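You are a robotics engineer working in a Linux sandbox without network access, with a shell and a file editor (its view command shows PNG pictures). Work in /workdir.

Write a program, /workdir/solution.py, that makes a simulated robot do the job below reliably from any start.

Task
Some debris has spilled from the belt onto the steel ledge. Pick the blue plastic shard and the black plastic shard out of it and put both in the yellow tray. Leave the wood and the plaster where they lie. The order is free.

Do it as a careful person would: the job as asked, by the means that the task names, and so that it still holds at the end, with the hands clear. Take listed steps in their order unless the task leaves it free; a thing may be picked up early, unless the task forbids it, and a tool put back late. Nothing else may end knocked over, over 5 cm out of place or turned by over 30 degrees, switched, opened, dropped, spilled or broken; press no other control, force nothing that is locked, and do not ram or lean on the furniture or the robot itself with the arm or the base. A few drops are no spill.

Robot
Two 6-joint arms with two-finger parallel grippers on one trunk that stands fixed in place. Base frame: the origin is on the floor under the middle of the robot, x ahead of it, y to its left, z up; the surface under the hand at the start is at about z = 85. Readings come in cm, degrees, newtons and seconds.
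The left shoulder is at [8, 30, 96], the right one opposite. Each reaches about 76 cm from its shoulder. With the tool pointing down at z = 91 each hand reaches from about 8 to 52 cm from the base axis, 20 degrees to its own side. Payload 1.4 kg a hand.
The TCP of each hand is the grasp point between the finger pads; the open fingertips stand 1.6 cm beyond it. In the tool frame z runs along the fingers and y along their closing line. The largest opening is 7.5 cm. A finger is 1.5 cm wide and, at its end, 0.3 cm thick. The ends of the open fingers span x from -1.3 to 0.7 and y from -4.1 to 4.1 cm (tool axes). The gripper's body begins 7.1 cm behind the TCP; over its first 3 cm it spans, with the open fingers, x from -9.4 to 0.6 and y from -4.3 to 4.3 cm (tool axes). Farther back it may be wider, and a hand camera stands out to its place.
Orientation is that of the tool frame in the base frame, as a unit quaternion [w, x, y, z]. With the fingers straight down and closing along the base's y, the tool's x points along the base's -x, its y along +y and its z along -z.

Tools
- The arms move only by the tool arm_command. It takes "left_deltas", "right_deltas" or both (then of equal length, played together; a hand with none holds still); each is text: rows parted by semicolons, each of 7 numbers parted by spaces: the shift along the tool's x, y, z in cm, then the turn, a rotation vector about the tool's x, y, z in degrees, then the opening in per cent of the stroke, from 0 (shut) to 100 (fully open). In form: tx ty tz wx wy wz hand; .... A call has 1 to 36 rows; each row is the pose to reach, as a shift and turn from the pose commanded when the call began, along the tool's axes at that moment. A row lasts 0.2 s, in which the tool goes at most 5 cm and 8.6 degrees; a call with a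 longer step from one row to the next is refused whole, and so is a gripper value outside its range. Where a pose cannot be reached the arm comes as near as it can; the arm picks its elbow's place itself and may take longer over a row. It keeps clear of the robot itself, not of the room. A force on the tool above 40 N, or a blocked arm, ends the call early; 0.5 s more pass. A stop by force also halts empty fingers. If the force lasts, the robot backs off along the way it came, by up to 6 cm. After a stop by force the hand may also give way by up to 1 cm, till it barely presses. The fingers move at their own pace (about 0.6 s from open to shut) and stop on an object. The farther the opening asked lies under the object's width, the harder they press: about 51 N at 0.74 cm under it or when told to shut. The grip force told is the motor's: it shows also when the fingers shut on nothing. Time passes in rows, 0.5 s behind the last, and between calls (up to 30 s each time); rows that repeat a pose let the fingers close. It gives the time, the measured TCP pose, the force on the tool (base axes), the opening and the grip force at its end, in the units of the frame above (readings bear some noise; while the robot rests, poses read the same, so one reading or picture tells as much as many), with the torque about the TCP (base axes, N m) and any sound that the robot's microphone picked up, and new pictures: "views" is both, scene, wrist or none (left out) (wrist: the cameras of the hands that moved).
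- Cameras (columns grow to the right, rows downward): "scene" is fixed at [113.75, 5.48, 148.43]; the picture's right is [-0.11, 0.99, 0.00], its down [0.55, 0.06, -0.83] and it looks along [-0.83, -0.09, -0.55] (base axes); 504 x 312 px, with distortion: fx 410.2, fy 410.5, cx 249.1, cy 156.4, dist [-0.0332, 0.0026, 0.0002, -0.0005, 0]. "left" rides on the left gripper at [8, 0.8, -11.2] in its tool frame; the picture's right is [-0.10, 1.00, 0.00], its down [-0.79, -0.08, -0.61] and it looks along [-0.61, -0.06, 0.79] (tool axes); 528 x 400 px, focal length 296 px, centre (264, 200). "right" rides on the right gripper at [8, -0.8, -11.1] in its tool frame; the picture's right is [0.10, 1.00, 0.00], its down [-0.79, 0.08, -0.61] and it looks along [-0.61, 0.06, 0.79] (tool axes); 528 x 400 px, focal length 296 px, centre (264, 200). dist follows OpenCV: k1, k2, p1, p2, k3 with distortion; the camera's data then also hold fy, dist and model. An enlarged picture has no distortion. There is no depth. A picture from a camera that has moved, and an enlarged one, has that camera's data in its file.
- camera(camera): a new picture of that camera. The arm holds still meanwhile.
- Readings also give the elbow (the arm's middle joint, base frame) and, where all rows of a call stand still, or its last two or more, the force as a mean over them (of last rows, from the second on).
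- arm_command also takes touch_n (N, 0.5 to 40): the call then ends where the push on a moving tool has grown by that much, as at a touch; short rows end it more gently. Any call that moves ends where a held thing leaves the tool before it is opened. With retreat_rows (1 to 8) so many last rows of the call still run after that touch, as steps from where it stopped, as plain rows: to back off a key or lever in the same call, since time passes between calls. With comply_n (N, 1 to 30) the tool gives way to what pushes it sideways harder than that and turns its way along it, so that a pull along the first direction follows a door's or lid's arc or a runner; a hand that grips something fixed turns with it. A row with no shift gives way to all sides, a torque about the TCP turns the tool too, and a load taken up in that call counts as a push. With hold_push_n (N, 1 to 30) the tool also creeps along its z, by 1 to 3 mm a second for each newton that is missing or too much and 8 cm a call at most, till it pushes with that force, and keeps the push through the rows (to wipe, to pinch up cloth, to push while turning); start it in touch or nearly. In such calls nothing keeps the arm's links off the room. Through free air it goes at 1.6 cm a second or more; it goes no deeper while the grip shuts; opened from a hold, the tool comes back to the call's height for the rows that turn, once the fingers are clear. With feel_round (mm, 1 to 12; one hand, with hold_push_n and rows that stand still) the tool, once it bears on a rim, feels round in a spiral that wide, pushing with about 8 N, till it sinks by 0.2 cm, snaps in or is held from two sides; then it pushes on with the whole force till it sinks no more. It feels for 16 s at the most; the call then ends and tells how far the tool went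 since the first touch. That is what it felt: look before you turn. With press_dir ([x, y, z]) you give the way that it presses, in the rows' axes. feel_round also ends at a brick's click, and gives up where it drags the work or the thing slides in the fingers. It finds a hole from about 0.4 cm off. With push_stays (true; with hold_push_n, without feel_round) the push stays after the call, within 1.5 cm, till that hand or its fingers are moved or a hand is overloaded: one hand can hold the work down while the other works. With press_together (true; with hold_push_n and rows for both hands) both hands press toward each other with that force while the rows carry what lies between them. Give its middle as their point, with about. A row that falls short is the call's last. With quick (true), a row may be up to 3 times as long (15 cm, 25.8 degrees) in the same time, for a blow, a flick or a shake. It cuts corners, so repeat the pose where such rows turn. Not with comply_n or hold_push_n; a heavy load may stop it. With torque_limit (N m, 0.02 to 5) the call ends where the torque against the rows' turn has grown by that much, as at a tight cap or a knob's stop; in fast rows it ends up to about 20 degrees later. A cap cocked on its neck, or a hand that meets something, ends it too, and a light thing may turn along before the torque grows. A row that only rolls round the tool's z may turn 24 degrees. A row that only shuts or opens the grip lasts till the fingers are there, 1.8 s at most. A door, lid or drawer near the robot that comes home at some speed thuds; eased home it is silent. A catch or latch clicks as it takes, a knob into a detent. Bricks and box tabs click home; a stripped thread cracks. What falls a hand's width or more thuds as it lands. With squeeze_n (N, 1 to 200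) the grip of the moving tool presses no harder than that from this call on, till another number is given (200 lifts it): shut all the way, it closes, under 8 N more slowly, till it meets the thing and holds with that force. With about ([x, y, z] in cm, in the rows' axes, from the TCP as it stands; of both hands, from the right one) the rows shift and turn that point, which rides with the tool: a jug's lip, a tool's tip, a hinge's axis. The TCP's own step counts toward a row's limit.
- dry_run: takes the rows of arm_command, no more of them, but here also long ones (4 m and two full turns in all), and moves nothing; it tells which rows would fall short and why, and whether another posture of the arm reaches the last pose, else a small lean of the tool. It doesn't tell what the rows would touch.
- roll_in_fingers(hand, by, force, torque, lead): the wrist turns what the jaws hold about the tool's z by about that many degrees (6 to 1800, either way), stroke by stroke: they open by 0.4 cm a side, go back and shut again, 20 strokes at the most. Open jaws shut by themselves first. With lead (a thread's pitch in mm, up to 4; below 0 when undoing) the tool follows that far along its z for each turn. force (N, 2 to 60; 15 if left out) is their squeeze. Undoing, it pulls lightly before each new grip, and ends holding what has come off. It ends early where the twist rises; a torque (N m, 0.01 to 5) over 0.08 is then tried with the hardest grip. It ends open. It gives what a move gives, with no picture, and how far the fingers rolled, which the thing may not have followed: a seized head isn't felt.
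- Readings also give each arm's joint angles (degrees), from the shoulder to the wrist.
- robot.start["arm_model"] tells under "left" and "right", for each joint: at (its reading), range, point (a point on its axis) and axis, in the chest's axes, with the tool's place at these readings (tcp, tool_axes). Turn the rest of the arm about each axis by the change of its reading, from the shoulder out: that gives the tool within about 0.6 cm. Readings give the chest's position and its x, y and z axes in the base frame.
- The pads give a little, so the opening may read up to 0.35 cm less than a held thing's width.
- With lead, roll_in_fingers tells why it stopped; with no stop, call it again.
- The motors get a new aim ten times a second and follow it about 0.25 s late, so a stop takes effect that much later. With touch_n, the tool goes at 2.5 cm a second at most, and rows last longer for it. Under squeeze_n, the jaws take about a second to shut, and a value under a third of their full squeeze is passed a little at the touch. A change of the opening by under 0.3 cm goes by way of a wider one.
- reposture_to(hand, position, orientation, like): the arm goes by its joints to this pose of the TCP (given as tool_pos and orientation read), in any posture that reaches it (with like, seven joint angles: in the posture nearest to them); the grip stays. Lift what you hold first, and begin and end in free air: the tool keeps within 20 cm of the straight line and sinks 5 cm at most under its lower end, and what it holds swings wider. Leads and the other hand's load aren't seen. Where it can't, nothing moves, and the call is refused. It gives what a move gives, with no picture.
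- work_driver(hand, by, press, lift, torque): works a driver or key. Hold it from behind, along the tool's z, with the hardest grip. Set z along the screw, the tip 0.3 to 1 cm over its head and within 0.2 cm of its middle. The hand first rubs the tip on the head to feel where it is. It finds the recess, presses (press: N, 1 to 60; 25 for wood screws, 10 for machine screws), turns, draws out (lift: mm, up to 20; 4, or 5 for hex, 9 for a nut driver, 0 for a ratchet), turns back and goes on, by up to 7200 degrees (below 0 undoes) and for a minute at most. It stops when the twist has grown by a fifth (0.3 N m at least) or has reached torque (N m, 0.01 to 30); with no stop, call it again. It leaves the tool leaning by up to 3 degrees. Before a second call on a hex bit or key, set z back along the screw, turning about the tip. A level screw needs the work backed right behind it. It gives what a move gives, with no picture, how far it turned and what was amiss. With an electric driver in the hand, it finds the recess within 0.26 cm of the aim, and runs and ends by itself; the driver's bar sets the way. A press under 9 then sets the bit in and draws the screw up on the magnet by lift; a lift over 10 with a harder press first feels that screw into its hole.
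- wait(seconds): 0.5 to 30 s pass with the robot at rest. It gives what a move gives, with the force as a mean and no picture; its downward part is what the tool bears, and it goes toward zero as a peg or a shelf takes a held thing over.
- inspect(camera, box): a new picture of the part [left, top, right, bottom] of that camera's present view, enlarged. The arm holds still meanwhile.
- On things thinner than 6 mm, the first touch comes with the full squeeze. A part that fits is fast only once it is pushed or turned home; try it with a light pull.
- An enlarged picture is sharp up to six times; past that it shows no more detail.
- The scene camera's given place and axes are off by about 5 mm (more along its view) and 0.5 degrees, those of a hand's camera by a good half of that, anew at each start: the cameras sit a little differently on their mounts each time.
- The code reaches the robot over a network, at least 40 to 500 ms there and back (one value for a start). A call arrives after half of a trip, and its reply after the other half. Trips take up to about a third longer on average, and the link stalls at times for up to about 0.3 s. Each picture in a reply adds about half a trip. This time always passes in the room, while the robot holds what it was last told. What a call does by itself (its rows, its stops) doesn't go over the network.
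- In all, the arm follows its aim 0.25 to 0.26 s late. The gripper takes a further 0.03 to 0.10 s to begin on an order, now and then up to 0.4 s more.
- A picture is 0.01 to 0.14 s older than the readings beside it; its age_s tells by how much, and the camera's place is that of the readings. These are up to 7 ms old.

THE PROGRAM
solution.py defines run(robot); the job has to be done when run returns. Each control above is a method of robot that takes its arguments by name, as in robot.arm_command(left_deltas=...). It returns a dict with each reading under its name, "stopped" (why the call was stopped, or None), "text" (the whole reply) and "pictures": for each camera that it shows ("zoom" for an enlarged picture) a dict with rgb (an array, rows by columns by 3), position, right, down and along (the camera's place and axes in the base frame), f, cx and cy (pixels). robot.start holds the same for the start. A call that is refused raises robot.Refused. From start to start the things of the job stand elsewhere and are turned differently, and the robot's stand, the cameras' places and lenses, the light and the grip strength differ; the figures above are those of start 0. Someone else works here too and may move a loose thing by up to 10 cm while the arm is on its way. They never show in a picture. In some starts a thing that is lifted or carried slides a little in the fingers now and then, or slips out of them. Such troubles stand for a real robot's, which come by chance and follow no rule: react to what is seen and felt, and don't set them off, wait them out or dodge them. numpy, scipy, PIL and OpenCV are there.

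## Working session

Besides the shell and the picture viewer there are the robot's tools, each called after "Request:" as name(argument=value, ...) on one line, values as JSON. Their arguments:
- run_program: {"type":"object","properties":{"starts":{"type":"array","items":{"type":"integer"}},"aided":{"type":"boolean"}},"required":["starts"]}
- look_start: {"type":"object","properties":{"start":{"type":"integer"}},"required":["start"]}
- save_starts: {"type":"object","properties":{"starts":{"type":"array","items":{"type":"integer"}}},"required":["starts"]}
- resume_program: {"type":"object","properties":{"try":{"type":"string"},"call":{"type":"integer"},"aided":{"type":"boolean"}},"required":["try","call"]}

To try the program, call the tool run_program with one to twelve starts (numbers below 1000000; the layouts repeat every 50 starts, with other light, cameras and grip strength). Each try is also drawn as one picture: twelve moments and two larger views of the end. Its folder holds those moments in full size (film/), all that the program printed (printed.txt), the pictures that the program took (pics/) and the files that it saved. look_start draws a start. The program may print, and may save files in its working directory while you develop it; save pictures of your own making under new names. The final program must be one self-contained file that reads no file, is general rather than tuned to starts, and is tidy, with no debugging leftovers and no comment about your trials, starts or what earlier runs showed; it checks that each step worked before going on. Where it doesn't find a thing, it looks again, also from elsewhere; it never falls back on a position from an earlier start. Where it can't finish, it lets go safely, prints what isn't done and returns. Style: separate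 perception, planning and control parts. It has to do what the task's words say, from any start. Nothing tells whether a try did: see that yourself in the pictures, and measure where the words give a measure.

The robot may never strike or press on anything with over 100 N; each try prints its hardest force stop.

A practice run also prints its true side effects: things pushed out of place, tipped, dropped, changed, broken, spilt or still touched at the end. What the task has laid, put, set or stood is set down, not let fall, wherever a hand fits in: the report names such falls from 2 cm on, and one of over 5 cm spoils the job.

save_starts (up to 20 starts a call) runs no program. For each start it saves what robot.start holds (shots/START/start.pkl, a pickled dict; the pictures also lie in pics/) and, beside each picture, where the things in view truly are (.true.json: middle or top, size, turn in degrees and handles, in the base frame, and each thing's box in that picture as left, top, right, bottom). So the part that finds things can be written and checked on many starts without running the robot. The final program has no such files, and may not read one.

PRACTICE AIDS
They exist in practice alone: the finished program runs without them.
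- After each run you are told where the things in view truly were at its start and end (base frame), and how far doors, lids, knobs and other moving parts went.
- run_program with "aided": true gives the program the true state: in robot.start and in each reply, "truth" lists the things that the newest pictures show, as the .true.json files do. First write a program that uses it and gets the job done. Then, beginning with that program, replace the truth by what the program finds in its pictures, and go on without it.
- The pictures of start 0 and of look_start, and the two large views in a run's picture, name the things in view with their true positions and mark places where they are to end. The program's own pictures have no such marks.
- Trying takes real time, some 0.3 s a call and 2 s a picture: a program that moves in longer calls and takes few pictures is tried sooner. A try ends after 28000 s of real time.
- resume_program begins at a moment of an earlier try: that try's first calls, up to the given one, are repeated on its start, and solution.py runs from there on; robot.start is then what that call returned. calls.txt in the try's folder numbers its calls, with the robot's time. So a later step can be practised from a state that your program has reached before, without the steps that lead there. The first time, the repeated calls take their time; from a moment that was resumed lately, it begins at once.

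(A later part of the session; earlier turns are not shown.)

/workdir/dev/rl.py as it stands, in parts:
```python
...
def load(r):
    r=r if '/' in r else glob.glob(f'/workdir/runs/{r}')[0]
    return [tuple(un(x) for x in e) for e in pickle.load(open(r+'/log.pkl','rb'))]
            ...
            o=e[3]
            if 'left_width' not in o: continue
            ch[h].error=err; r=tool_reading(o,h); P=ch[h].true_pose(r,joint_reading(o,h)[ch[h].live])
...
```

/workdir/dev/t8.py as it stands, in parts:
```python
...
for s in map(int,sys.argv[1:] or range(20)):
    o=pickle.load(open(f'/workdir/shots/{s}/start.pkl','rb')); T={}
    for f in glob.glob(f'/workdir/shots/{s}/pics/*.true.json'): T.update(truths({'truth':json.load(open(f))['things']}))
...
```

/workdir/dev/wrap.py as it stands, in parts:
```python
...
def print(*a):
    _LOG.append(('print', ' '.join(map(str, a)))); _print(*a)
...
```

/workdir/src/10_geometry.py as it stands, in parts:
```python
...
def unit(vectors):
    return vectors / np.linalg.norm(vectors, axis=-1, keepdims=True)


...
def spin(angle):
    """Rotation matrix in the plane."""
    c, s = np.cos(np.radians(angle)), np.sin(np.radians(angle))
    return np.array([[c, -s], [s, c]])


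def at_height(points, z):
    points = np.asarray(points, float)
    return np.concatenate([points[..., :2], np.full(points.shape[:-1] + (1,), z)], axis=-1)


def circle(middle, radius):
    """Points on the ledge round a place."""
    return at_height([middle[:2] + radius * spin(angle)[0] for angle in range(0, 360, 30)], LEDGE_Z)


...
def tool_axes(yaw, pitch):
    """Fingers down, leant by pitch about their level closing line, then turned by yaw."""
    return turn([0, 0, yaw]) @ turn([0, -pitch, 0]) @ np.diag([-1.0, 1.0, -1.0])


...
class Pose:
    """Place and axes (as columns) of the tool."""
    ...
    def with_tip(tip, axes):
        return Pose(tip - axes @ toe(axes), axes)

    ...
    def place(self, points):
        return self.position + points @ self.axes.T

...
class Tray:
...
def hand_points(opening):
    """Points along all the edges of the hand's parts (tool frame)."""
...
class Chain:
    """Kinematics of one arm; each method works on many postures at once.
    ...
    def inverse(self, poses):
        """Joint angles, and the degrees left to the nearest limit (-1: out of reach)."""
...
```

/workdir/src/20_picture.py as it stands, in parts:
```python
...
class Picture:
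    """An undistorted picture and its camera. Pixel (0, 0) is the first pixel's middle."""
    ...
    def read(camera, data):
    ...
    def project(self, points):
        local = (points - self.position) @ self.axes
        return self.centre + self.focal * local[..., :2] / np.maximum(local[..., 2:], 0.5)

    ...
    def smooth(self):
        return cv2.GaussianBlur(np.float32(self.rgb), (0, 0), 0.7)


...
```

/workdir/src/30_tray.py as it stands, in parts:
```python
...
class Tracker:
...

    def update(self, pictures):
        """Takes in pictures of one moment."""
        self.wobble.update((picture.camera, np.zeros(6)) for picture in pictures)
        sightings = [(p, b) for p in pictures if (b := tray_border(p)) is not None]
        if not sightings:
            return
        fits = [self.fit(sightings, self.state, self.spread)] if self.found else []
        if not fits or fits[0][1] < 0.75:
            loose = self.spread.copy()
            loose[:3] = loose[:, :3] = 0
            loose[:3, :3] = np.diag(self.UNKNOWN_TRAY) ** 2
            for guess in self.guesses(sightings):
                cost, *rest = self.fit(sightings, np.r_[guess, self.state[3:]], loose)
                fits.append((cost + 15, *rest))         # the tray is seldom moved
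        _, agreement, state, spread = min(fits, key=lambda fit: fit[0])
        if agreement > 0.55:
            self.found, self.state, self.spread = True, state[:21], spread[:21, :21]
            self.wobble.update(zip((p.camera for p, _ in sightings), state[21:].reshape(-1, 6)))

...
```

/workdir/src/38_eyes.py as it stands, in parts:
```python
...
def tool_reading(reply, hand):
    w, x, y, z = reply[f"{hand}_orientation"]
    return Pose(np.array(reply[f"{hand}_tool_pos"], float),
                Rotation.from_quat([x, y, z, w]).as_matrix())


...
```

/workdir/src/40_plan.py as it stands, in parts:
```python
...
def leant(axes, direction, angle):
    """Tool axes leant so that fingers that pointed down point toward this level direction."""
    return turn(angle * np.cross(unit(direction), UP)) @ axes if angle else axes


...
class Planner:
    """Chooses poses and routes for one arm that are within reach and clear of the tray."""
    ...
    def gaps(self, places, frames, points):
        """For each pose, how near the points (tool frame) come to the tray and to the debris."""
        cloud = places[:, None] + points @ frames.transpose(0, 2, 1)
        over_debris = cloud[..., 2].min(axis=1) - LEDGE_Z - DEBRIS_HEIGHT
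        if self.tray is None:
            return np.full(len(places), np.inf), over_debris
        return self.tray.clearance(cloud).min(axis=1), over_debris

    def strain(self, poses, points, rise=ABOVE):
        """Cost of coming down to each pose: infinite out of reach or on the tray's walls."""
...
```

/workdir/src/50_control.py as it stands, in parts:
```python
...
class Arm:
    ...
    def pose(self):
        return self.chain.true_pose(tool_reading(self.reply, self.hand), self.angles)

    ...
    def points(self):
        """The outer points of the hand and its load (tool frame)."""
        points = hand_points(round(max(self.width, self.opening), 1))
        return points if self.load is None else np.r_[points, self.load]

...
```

View /workdir/dev/m1.png

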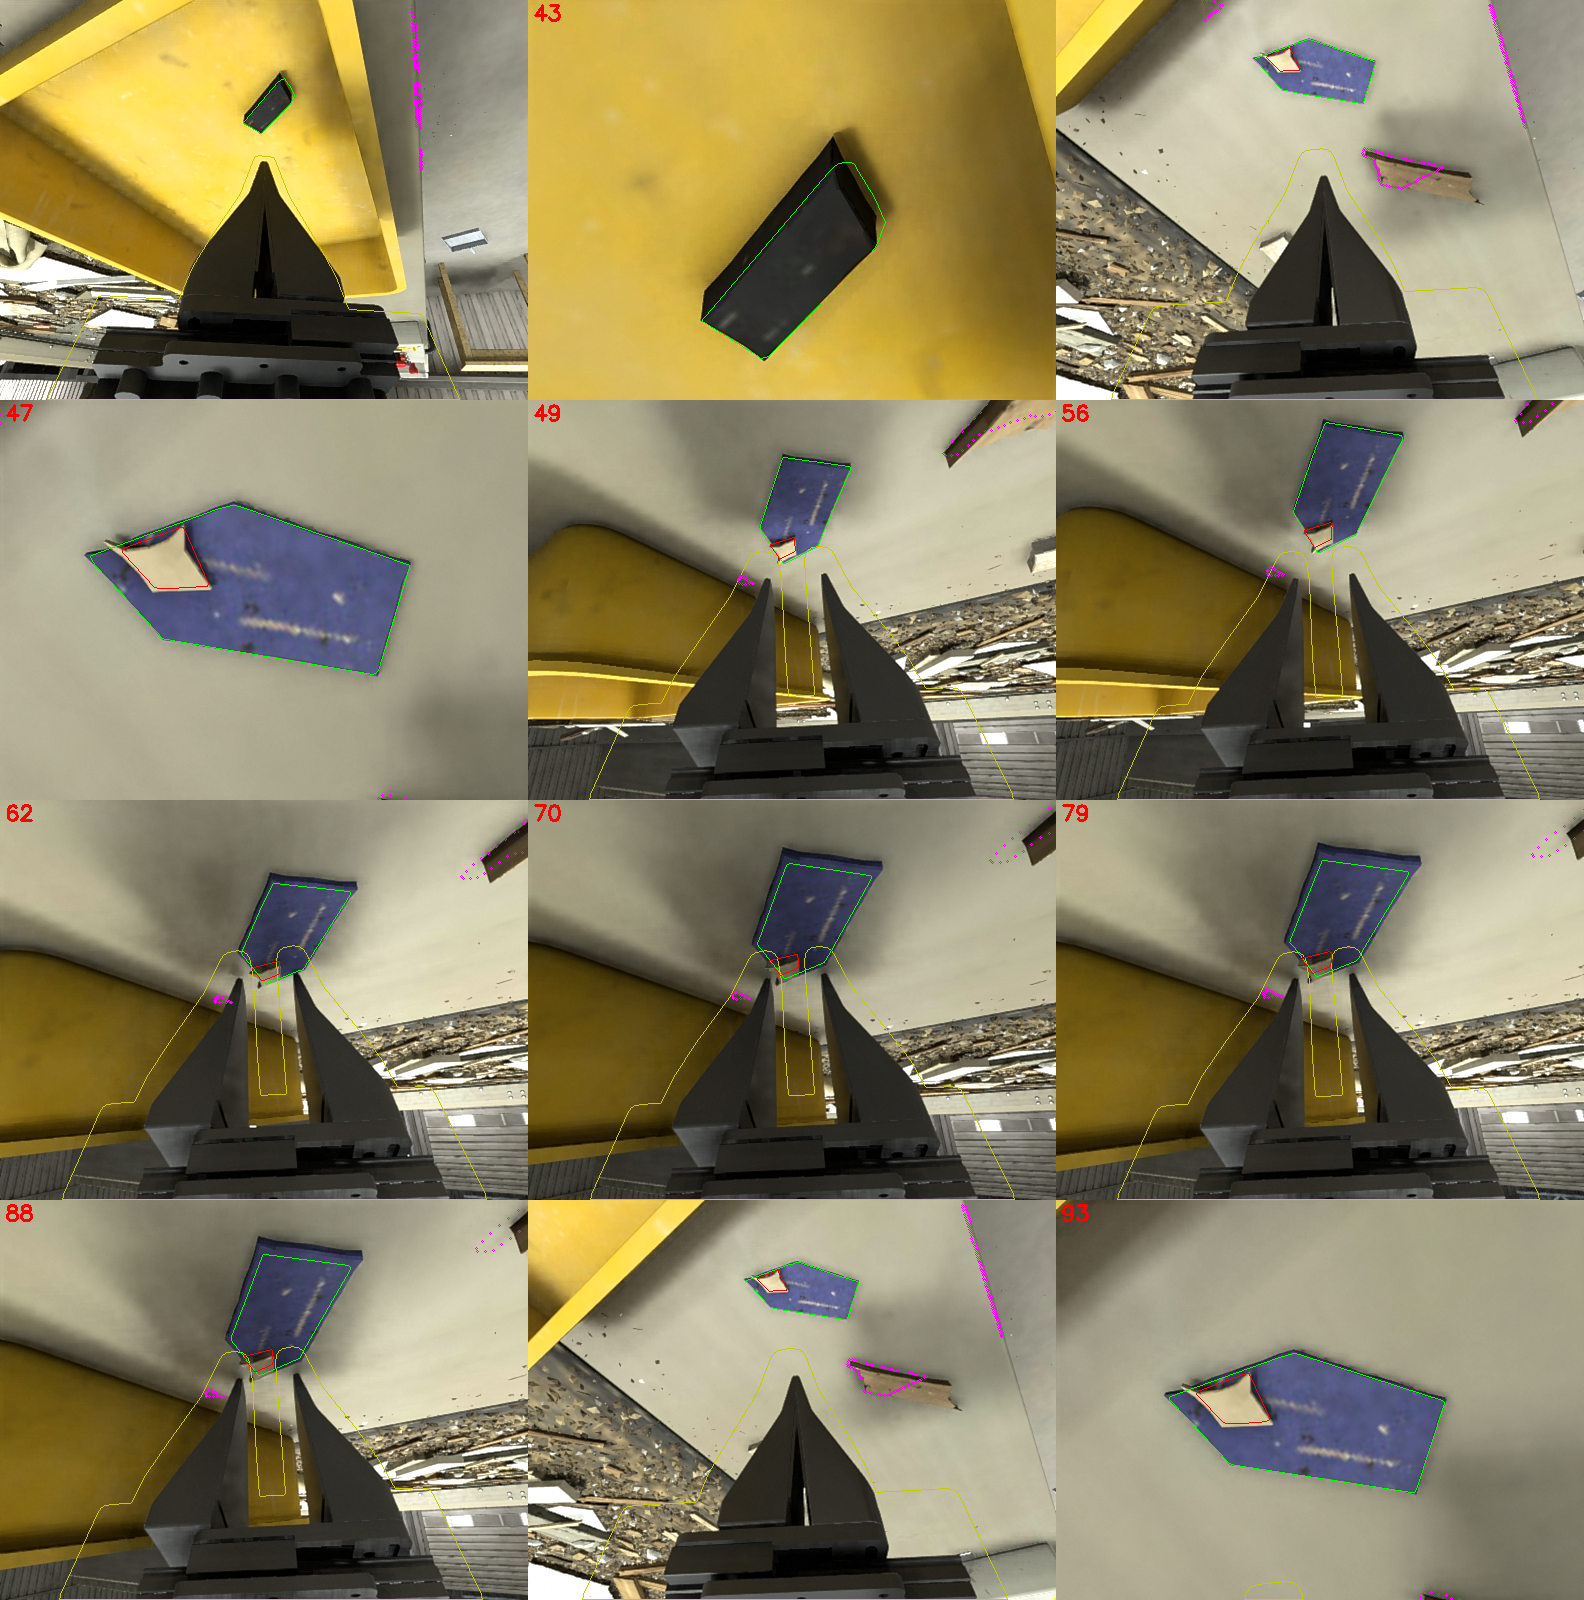

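```bash
cd /workdir && python3 dev/rl.py 008_start8 30 41 | cut -c1-210; cat > dev/t10.py <<'EOF'
# gather hand pictures for fingertip calibration
__name__='x'; exec(open('/workdir/dev/rl.py').read())
import glob
out=[]
for s in range(20):
    st=pickle.load(open(f'/workdir/shots/{s}/start.pkl','rb'))
    for h in SIDES: out.append((f's{s}',h,st,Picture.read(h,st['pictures'][h])))
for r in ['007_start2','008_start4','008_start8','008_start10']:
    for e in load(r):
        if e[0]=='call' and 'left_width' in e[3]:
            for h in SIDES:
                if h in e[3].get('pictures',{}): out.append((f'{r}:{e[4]}',h,{k:v for k,v in e[3].items() if k!='pictures'},Picture.read(h,e[3]['pictures'][h])))
out=[(a,h,{k:v for k,v in o.items() if k.startswith(h)},p.__dict__) for a,h,o,p in out]
pickle.dump(out,open('/workdir/dev/tips.pkl','wb')); print(len(out))
ims=[]
for a,h,o,p in out[:40]:
    p=Picture(**p); pose=tool_reading(o,h); im=p.rgb[110:230,160:370,::-1].copy()
    for s in(1,-1):
        q=p.project(pose.place(TIP+[TIP_HALF_WIDTH,s*o[h+'_width']/2,0]))-[160,110]; cv2.circle(im,np.int32(q.round()),1,(0,0,255))
    cv2.putText(im,a+h[0],(70,15),0,.5,(0,255,0)); ims.append(im)
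cv2.imwrite('/workdir/dev/m2.png',np.vstack([np.hstack(ims[i:i+5]) for i in range(0,40,5)]))
EOF
python3 dev/t10.py
```

```text
30 79s rest<track<home_in r tip [ 49.56 -22.17  85.22] lag [-0.05 -0.07  0.15] [ 0.2  0.5 -0.1] w 3.61 F 2.0    blue[46.8, 24.1, 85.1]-43 tray[52.0, 0.0, 88.7]-90 black[48.8, -22.7, 85.4]-28 wood[48.1, 22.5, 85
   refind (array([ 0.22, -0.54]), 3.2)
31 82s set_fingers<grip r tip [ 49.56 -22.19  85.19] lag [-0.05 -0.09  0.13] [-0.   0.3 -0.1] w 1.58 F 1.1    black[49.1, -22.4, 85.5]-33
32 84s shift<lift<put_in_tray r tip [ 49.45 -22.25  88.46] lag [-0.16 -0.15 -1.11] [-0.2  1.5 -0. ] w 1.58 F -2.2    black[48.8, -22.5, 88.6]-33 tilt1
33 91s follow<go<put_in_tray r tip [45.93 -7.27 95.69] lag [ 0.18 -0.19 -0.41] [-0.4  0.3 -0.3] w 1.58 F 2.7    black[45.4, -6.7, 96.5]33 tilt15
34 92s rest<put_in_tray<advance r tip [45.93 -7.27 95.68] lag [ 0.18 -0.19 -0.42] [-0.4  0.3 -0.3] w 1.58 F 1.4   
35 95s follow<go<put_in_tray r tip [45.91 -6.94 89.56] lag [0.17 0.15 0.77] [ 0.5 -1.3  0. ] w 1.58 F 1.9    black[45.3, -7.0, 89.0]34 tilt2
36 98s shift<touch_down<set_down r tip [45.91 -6.95 86.29] lag [0.17 0.14 1.86] [ 0.5 -1.3  0. ] w 1.58 F 7.3    black[45.5, -6.9, 85.9]34 tilt1
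37 99s shift<touch_down<set_down r tip [45.92 -6.95 86.27] lag [0.17 0.13 2.34] [ 0.8 -1.4  0. ] w 1.58 F 8.0   
38 100s shift<touch_down<set_down r tip [45.96 -6.96 86.29] lag [0.22 0.13 1.86] [ 0.7 -1.5 -0.1] w 1.58 F 5.4   
39 102s set_fingers<set_down<put_in_ r tip [46.02 -7.08 86.31] lag [0.28 0.   1.88] [ 0.6 -1.6 -0.1] w 2.58 F 5.4    tray[51.9, 0.2, 88.7]-90 black[45.4, -6.7, 85.8]34
40 104s shift<lift<set_down r tip [45.71 -7.18 88.52] lag [-0.03 -0.1  -0.42] [-0.6  0.5 -0. ] w 2.58 F -0.6   
41 108s follow<go<look_from r tip [44.79 -8.69 92.78] lag [-0.04  0.02 -0.41] [-0.3  0.6 -0.3] w 0.0 F 1.2   
213
```

View /workdir/dev/m2.png

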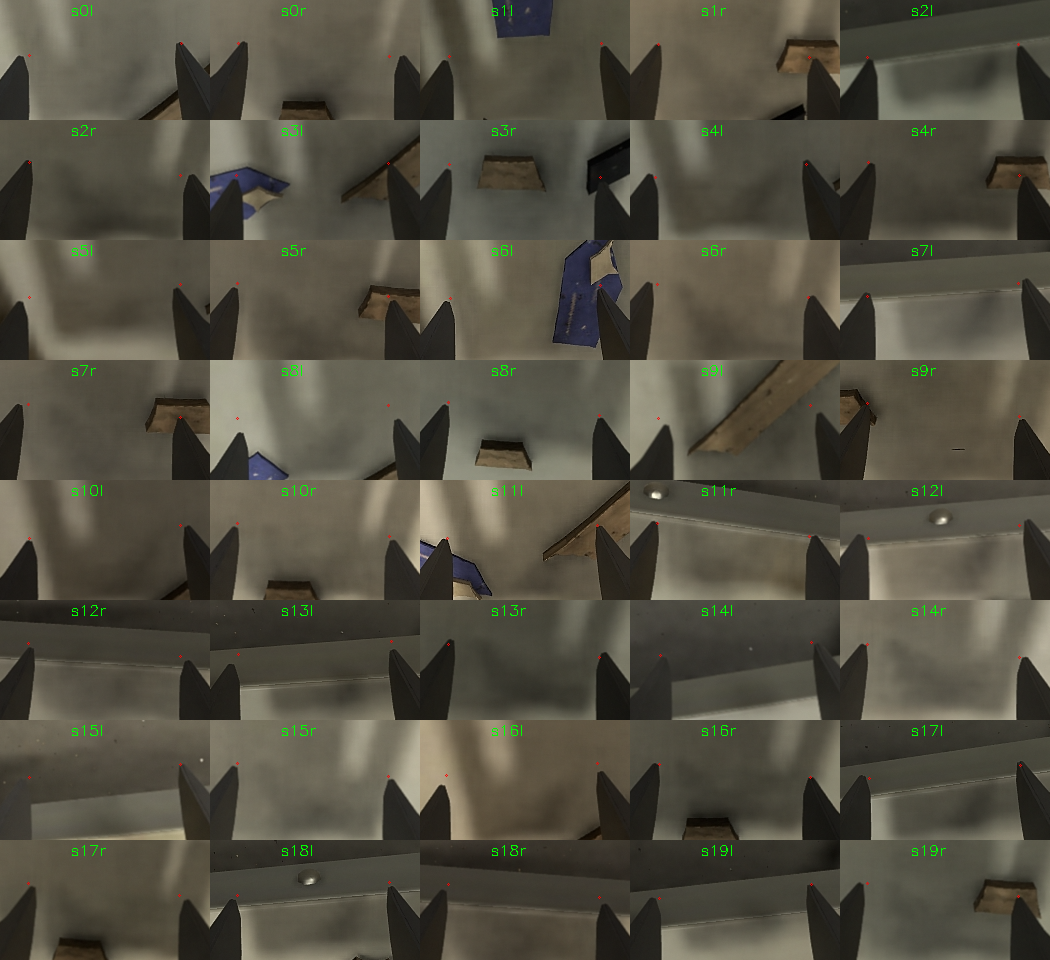

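```bash
cd /workdir && cat > dev/t11.py <<'EOF'
__name__='x'; exec(open('/workdir/dev/rl.py').read())
D=[(a,h,o,Picture(**p)) for a,h,o,p in pickle.load(open('/workdir/dev/tips.pkl','rb'))]
FINGER_EDGE=np.array([(0.0,1.6),(0.2,1.6),(0.33,1.4),(0.5,0.6),(0.7,-0.4),(0.95,-1.4),(1.25,-2.4)])
import os
if os.path.exists('/workdir/dev/edge.npy'): FINGER_EDGE=np.load('/workdir/dev/edge.npy')
SH=np.stack(np.meshgrid(np.arange(-1.4,1.41,.04),np.arange(-1.4,1.41,.04),np.arange(-1,1.01,.2),indexing='ij'),-1).reshape(-1,3)
def scores(picture,pose,opening):
    light=np.log(picture.smooth().max(-1)+10); gy,gx=np.gradient(light); total=np.zeros(len(SH),np.float32)
    for side in (1,-1):
        edge=pose.place(np.c_[np.full(len(FINGER_EDGE),.65),side*(opening/2+FINGER_EDGE[:,0]),FINGER_EDGE[:,1]])
        for a,b in pairwise(edge):
            t=unit(picture.project(b)-picture.project(a)); n=side*np.array([t[1],-t[0]])
            g=np.clip(gx*n[0]+gy*n[1],-.08,.08)
            px=np.float32(picture.project(np.linspace(a,b,6)[1:-1,None]-SH@picture.axes.T))
            total+=cv2.remap(g,px.reshape(-1,71,2),None,cv2.INTER_LINEAR).reshape(4,-1).sum(0)
    return total-0.1*(SH**2).sum(1)
G={}
for a,h,o,p in D: G.setdefault((a.split(':')[0],h),[]).append((o,p))
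acc={0:[],1:[]}
for k,v in G.items():
    t=time.time(); S=[scores(p,tool_reading(o,k[1]),o[k[1]+'_width']) for o,p in v]; b=SH[np.argmax(sum(S))]
    print(k,len(v),b.round(2),round(sum(S).max()/len(v),2),round((time.time()-t)/len(v),2),[tuple(SH[np.argmax(sum(S[:n]))].round(2)) for n in(1,2,4,6)] if len(v)>1 else '')
    for o,p in v:
        pose=tool_reading(o,k[1]); w=o[k[1]+'_width']; p=replace(p,position=p.position+p.axes@b)
        for side in(1,-1):
            Y,Z=np.meshgrid(np.arange(-1,3,.01),np.arange(2.5,-4,-.01))
            px=np.float32(p.project(pose.place(np.stack([0*Y+.65,side*(w/2+Y),Z],-1))))
            acc[int(w>1)].append(cv2.remap(np.float32(p.rgb.max(-1)),px,None,cv2.INTER_LINEAR))
ims=[]
for k in acc:
    m=np.mean(acc[k],0); im=cv2.cvtColor(np.uint8(np.clip(m*2,0,255)),cv2.COLOR_GRAY2BGR)
    for y,z in FINGER_EDGE: cv2.circle(im,(int((y+1)*100),int((2.5-z)*100)),2,(0,0,255),-1)
    ims.append(im); g=np.gradient(cv2.GaussianBlur(np.log(m+10),(0,0),2))
    print([(z,round(np.argmax(g[1][int((2.5-z)*100),110:])/100+.1,2)) for z in(1.5,1.4,1.2,1,.6,0,-.4,-1,-1.4,-2,-2.4,-3)],'end',2.5-np.argmin(g[0][:200,112])/100)
cv2.imwrite('/workdir/dev/m2.png',np.hstack(ims))
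EOF
python3 dev/t11.py
```

```text
('s0', 'left') 1 [ 0.32  0.   -0.  ] 3.42 0.5 
('s0', 'right') 1 [-0.48  0.04 -0.  ] 3.79 0.58 
('s1', 'left') 1 [ 0.04 -0.2  -0.  ] 3.61 0.48 
('s1', 'right') 1 [-0.12 -0.08 -0.  ] 3.8 0.53 
('s2', 'left') 1 [-0.12 -0.04 -0.6 ] 3.78 0.47 
('s2', 'right') 1 [-0.28  0.    0.4 ] 3.74 0.55 
('s3', 'left') 1 [-0.08 -0.2  -0.  ] 3.55 0.55 
('s3', 'right') 1 [-0.04 -0.36 -0.  ] 3.24 0.55 
('s4', 'left') 1 [ 0.2   0.24 -0.4 ] 3.59 0.54 
('s4', 'right') 1 [-0.24 -0.04 -0.4 ] 3.77 0.51 
('s5', 'left') 1 [ 0.32 -0.16 -0.2 ] 3.39 0.55 
('s5', 'right') 1 [-0.08 -0.24 -0.  ] 3.75 0.51 
('s6', 'left') 1 [ 0.08 -0.12 -0.4 ] 3.65 0.46 
('s6', 'right') 1 [0.08 0.   0.4 ] 3.79 0.48 
('s7', 'left') 1 [-0.16  0.16 -0.  ] 3.79 0.56 
('s7', 'right') 1 [ 0.2  -0.04  0.2 ] 3.72 0.56 
('s8', 'left') 1 [-0.28 -0.68 -0.2 ] 3.45 0.58 
('s8', 'right') 1 [ 0.04 -0.08 -0.4 ] 3.77 0.56 
('s9', 'left') 1 [-0.4  -0.36 -0.4 ] 3.78 0.57 
('s9', 'right') 1 [-0.04 -0.08 -0.4 ] 3.34 0.55 
('s10', 'left') 1 [-0.2  -0.12 -0.  ] 3.5 0.56 
('s10', 'right') 1 [-0.04 -0.16 -0.2 ] 3.62 0.54 
('s11', 'left') 1 [ 0.04  0.04 -0.4 ] 3.51 0.53 
('s11', 'right') 1 [-0.04 -0.04  0.2 ] 3.54 0.57 
('s12', 'left') 1 [0.   0.12 0.8 ] 3.7 0.55 
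('s12', 'right') 1 [-0.28 -0.16 -0.2 ] 3.72 0.54 
('s13', 'left') 1 [ 0.12 -0.44  0.2 ] 3.64 0.57 
('s13', 'right') 1 [-0.2   0.28 -0.4 ] 3.78 0.58 
('s14', 'left') 1 [-0.2   0.04 -0.6 ] 2.62 0.56 
('s14', 'right') 1 [-0.04 -0.04  0.2 ] 3.75 0.57 
('s15', 'left') 1 [ 0.12  0.   -0.  ] 2.55 0.54 
('s15', 'right') 1 [ 0.   -0.12 -0.2 ] 3.66 0.52 
('s16', 'left') 1 [ 0.04 -0.44 -0.  ] 3.64 0.55 
('s16', 'right') 1 [ 0.08  0.   -0.2 ] 3.76 0.52 
('s17', 'left') 1 [ 0.16  0.12 -0.  ] 3.64 0.44 
('s17', 'right') 1 [-0.28 -0.16 -0.4 ] 3.8 0.5 
('s18', 'left') 1 [ 0.12 -0.2  -0.2 ] 3.6 0.51 
('s18', 'right') 1 [ 0.   -0.32  0.2 ] 3.79 0.57 
('s19', 'left') 1 [ 0.2  0.  -0. ] 3.69 0.57 
('s19', 'right') 1 [ 0.2  -0.08  0.2 ] 3.8 0.57 
('007_start2', 'left') 40 [-0.12 -0.32 -0.2 ] 2.8 0.54 [(-0.12, -0.04, -0.6), (-0.12, -0.36, 0.2), (-0.08, -0.36, -0.0), (-0.12, -0.36, -0.0)]
('007_start2', 'right') 15 [-0.32 -0.04  0.4 ] 2.36 0.54 [(-0.28, 0.0, 0.4), (-0.24, -0.04, 0.4), (-0.28, -0.28, 1.0), (-0.28, -0.28, 1.0)]
('008_start4', 'left') 19 [ 0.24  0.08 -0.4 ] 2.45 0.54 [(0.2, 0.24, -0.4), (0.16, 0.08, -0.0), (0.16, -0.16, 0.6), (0.16, -0.16, 0.4)]
('008_start4', 'right') 10 [-0.24 -0.08 -0.2 ] 2.63 0.47 [(-0.24, -0.04, -0.4), (-0.2, -0.04, -0.4), (-0.24, -0.28, 0.2), (-0.24, -0.32, 0.4)]
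('008_start8', 'left') 28 [-0.24 -0.76 -0.  ] 2.81 0.55 [(-0.28, -0.68, -0.2), (-0.24, -0.76, -0.0), (-0.28, -0.96, 0.4), (-0.28, -0.96, 0.4)]
('008_start8', 'right') 10 [ 0.   -0.16 -0.2 ] 2.68 0.49 [(0.04, -0.08, -0.4), (0.0, -0.16, -0.2), (0.0, -0.4, 0.4), (0.08, -0.16, -0.2)]
('008_start10', 'left') 41 [-0.12 -0.2  -0.  ] 2.9 0.55 [(-0.2, -0.12, -0.0), (-0.24, -0.2, 0.2), (-0.16, -0.48, 0.8), (-0.16, -0.48, 0.8)]
('008_start10', 'right') 10 [-0.04 -0.56  0.8 ] 2.64 0.27 [(-0.04, -0.16, -0.2), (-0.08, -0.24, -0.0), (-0.04, -0.56, 0.8), (-0.04, -0.56, 0.8)]
[(1.5, 0.21), (1.4, 0.22), (1.2, 0.26), (1, 0.3), (0.6, 0.37), (0, 0.48), (-0.4, 0.55), (-1, 0.67), (-1.4, 0.81), (-2, 1.06), (-2.4, 1.23), (-3, 0.1)] end 1.73
[(1.5, 0.32), (1.4, 0.34), (1.2, 0.37), (1, 0.41), (0.6, 0.48), (0, 0.59), (-0.4, 0.66), (-1, 0.78), (-1.4, 0.92), (-2, 1.18), (-2.4, 1.35), (-3, 1.6)] end 1.5899999999999999
```

View /workdir/dev/m2.png

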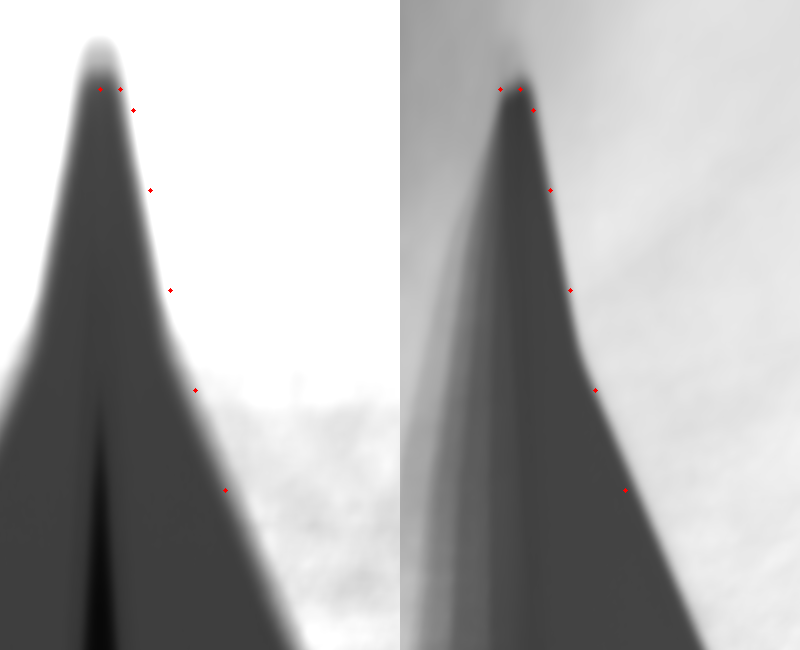

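```bash
cd /workdir && cat dev/t8.py; python3 - <<'EOF'
import json,glob
for s in range(20):
    T=json.load(open(glob.glob(f'/workdir/shots/{s}/pics/*scene.true.json')[0]))
    T=T if isinstance(T,list) else T['things']
    print(s,[ (t.get('centre'),t.get('yaw')) for t in T if t['name']=='plastic tray'],end=' ')
EOF
```

```text
exec(open('/workdir/dev/lib.py').read())
# planner on synthetic outlines
BLUE=np.array([[-3.3,-1.3],[.87,-1.6],[3.9,.23],[2,1.65],[-3.35,1.2]]); WOOD=np.array([[1.2,.15],[2.07,-.8],[3.2,-.1],[2.5,.6]])
BLACK=np.array([[-2,-.85],[2.2,-.85],[1.3,.85],[-2,.85]])
for s in map(int,sys.argv[1:] or range(20)):
    o=pickle.load(open(f'/workdir/shots/{s}/start.pkl','rb')); T={}
    for f in glob.glob(f'/workdir/shots/{s}/pics/*.true.json'): T.update(truths({'truth':json.load(open(f))['things']}))
    tray=Tray(np.array(T['tray']['centre'][:2]),T['tray']['yaw']); out=f'{s:2d}'
    for k,h,poly in((SHARDS[0],'right',BLACK),(SHARDS[1],'left',BLUE)):
        if k.colour not in T: continue
        t0=time.time(); t=T[k.colour]; put=lambda p:hull(p@spin(t['yaw']).T+t['centre'][:2])
        sh=Sighting(k,put(poly),85,0,put(WOOD) if h=='left' else None,np.zeros((0,2)))
        ch=Chain(o,h); pl=Planner(ch,tray); park=station(h,*PARK)
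        try:
            r=pl.route(joint_reading(o,h)[ch.live],park,hand_points(7.5),park); out+=f' || {k.colour} {t["centre"][:2]} {t["yaw"]:.0f} esc{len(r)}'
            v=pl.views(at_height(sh.middle,85),(-60,-30,0,30,60))[0]; out+=f' view{np.degrees(np.arccos(-v.axes[2,2])):.0f}'
            q=ch.inverse([v])[0][0]
            if sh.wood is not None:
                g=pl.wood_grasps(sh)[0]; a=pl.wood_rest(sh,g); r=pl.route(q,g.pose.shifted(ABOVE*UP),hand_points(g.opening),park)
                out+=f' wood y{g.yaw} p{g.pitch} c{g.cost:.0f} a{np.linalg.norm(a):.1f} r{len(r)}'
            g=pl.shard_grasps(sh)[0]; r=pl.route(q,g.pose.shifted(ABOVE*UP),hand_points(g.opening),park)
            gap=pl.gaps(g.pose.position[None],g.pose.axes[None],hand_points(g.opening))[0][0]
            out+=f' grasp y{g.yaw} p{g.pitch} c{g.cost:.0f} gap{gap:.1f} r{len(r)}'
            load=g.pose.local(at_height(sh.outline,85)); p=pl.tray_place(g,load,np.zeros((0,2))); pts=np.r_[hand_points(g.width),load]
            r=pl.route(ch.inverse([g.pose.shifted(ABOVE*UP)])[0][0],pl.raised(p)[0],pts,park); r2=pl.route(r[-1],p.shifted(ABOVE*UP),pts,park)
            out+=f' place{tray.local(p.tip).round(0)} p{np.degrees(np.arcsin(-p.axes[2,0])):.0f} r{len(r)}{len(r2)} {time.time()-t0:.1f}s'
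        except Exception as e: import traceback; out+=' FAIL '+traceback.format_exc()[-60:]
    print(out)
0 [([48.2, 0.7, 88.7], 84.0)] 1 [([44.0, 11.7, 88.7], 173.0)] 2 [([44.9, 7.4, 88.7], 92.0)] 3 [([43.5, 1.1, 88.7], -174.0)] 4 [([47.0, 5.0, 88.7], -90.0)] 5 [([43.2, 5.8, 88.7], -81.0)] 6 [([49.1, 4.5, 88.7], 80.0)] 7 [([44.2, 4.8, 88.7], 91.0)] 8 [([52.0, 0.0, 88.7], -90.0)] 9 [([46.3, -3.7, 88.7], -87.0)] 10 [([45.9, 2.3, 88.7], -90.0)] 11 [([45.0, -7.5, 88.7], -99.0)] 12 [([50.0, 0.5, 88.7], 89.0)] 13 [([44.1, 11.1, 88.7], -81.0)] 14 [([43.0, 11.8, 88.7], -84.0)] 15 [([53.9, 14.5, 88.7], -90.0)] 16 [([46.8, 2.2, 88.7], -81.0)] 17 [([49.1, 0.6, 88.7], -109.0)] 18 [([55.3, -4.9, 88.7], -101.0)] 19 [([44.5, 11.4, 88.7], -179.0)] 
```

```bash
cd /workdir && cat > dev/t12.py <<'EOF'
exec(open('/workdir/dev/lib.py').read())
o=pickle.load(open('/workdir/shots/15/start.pkl','rb')); ch=Chain(o,'right'); print(ch.points[0],ch.low,ch.high)
for tray in (Tray(np.array([53.9,14.5]),-90),Tray(np.array([57,16]),-90),Tray(np.array([55,14.5]),0)):
  pl=Planner(ch,tray); res=[]
  for spot in product((-13,-11,-9,9,11,13),(-8.5,-6.5,-4.5,4.5,6.5,8.5)):
    tip=at_height(tray.centre+spin(tray.yaw)@spot,TRAY_FLOOR_Z); outward=at_height(tip-ch.points[0],0)
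    if np.linalg.norm(outward)>62: continue
    for turned,lean,pitch in product((0,30,-30,60,-60,90,-90,120,-120),(0,10,20),(-20,-10,0,8,16,24)):
        yaw=round(np.degrees(np.arctan2(outward[1],outward[0])))+turned
        res.append((spot,turned,lean,pitch,Pose.with_tip(tip,leant(tool_axes(yaw,pitch),outward,lean))))
  P=[r[-1] for r in res]; gap=pl.gaps(np.array([p.position for p in P]),np.array([p.axes for p in P]),hand_points(4.0))[0]
  st=pl.strain(P,hand_points(4.0)); room=ch.inverse(P)[1]
  for k in np.argsort(st)[:8]: print(res[k][:4],round(st[k],1),round(gap[k],1),round(room[k],1))
  print()
EOF
python3 dev/t12.py
```

```text
[  5.99 -30.02  91.91] [-148.  -88.    2.  -88.    2. -118.] [173. 118. 175.  88. 178. 118.]
((9, -4.5), 60, 10, 24) 0.3 1.5 12.3
((9, -4.5), -30, 10, 24) 1.3 1.2 15.5
((11, -4.5), 60, 10, 16) 1.9 1.1 11.2
((9, -4.5), -30, 10, 16) 2.3 1.0 10.4
((9, -6.5), -30, 10, 16) 2.7 1.0 13.1
((9, -6.5), -30, 0, 24) 3.4 0.9 10.6
((9, -6.5), -30, 20, 0) 3.9 0.8 9.6
((9, -4.5), -60, 10, 24) 4.1 0.8 12.1

((9, -4.5), -30, 10, 24) 1.3 1.2 10.3
((9, -6.5), -30, 20, 8) 5.7 0.6 9.7
((9, -4.5), 30, 10, 24) 7.1 0.5 10.2
((9, -4.5), -30, 20, 16) 8.0 0.4 12.9
((9, -4.5), 0, 10, 24) 8.9 0.3 11.8
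((13, -4.5), 120, 10, 16) inf -0.6 -1.0
((13, -4.5), 120, 10, 24) inf -0.6 -1.0
((13, -4.5), 120, 20, -20) inf -0.6 6.5

((-9, -4.5), -60, 10, 24) 1.9 1.1 11.3
((-9, -4.5), 60, 10, 24) 2.2 1.1 11.3
((-9, -4.5), 30, 10, 24) 3.7 0.8 14.9
((-11, -4.5), -30, 10, 16) 3.8 0.8 12.1
((-9, -4.5), -30, 10, 24) 4.1 0.8 14.9
((-9, -6.5), 30, 10, 16) 4.2 0.8 12.1
((-11, -4.5), -60, 10, 16) 5.4 0.6 10.5
((-9, -6.5), 60, 10, 16) 5.9 0.6 10.5
```

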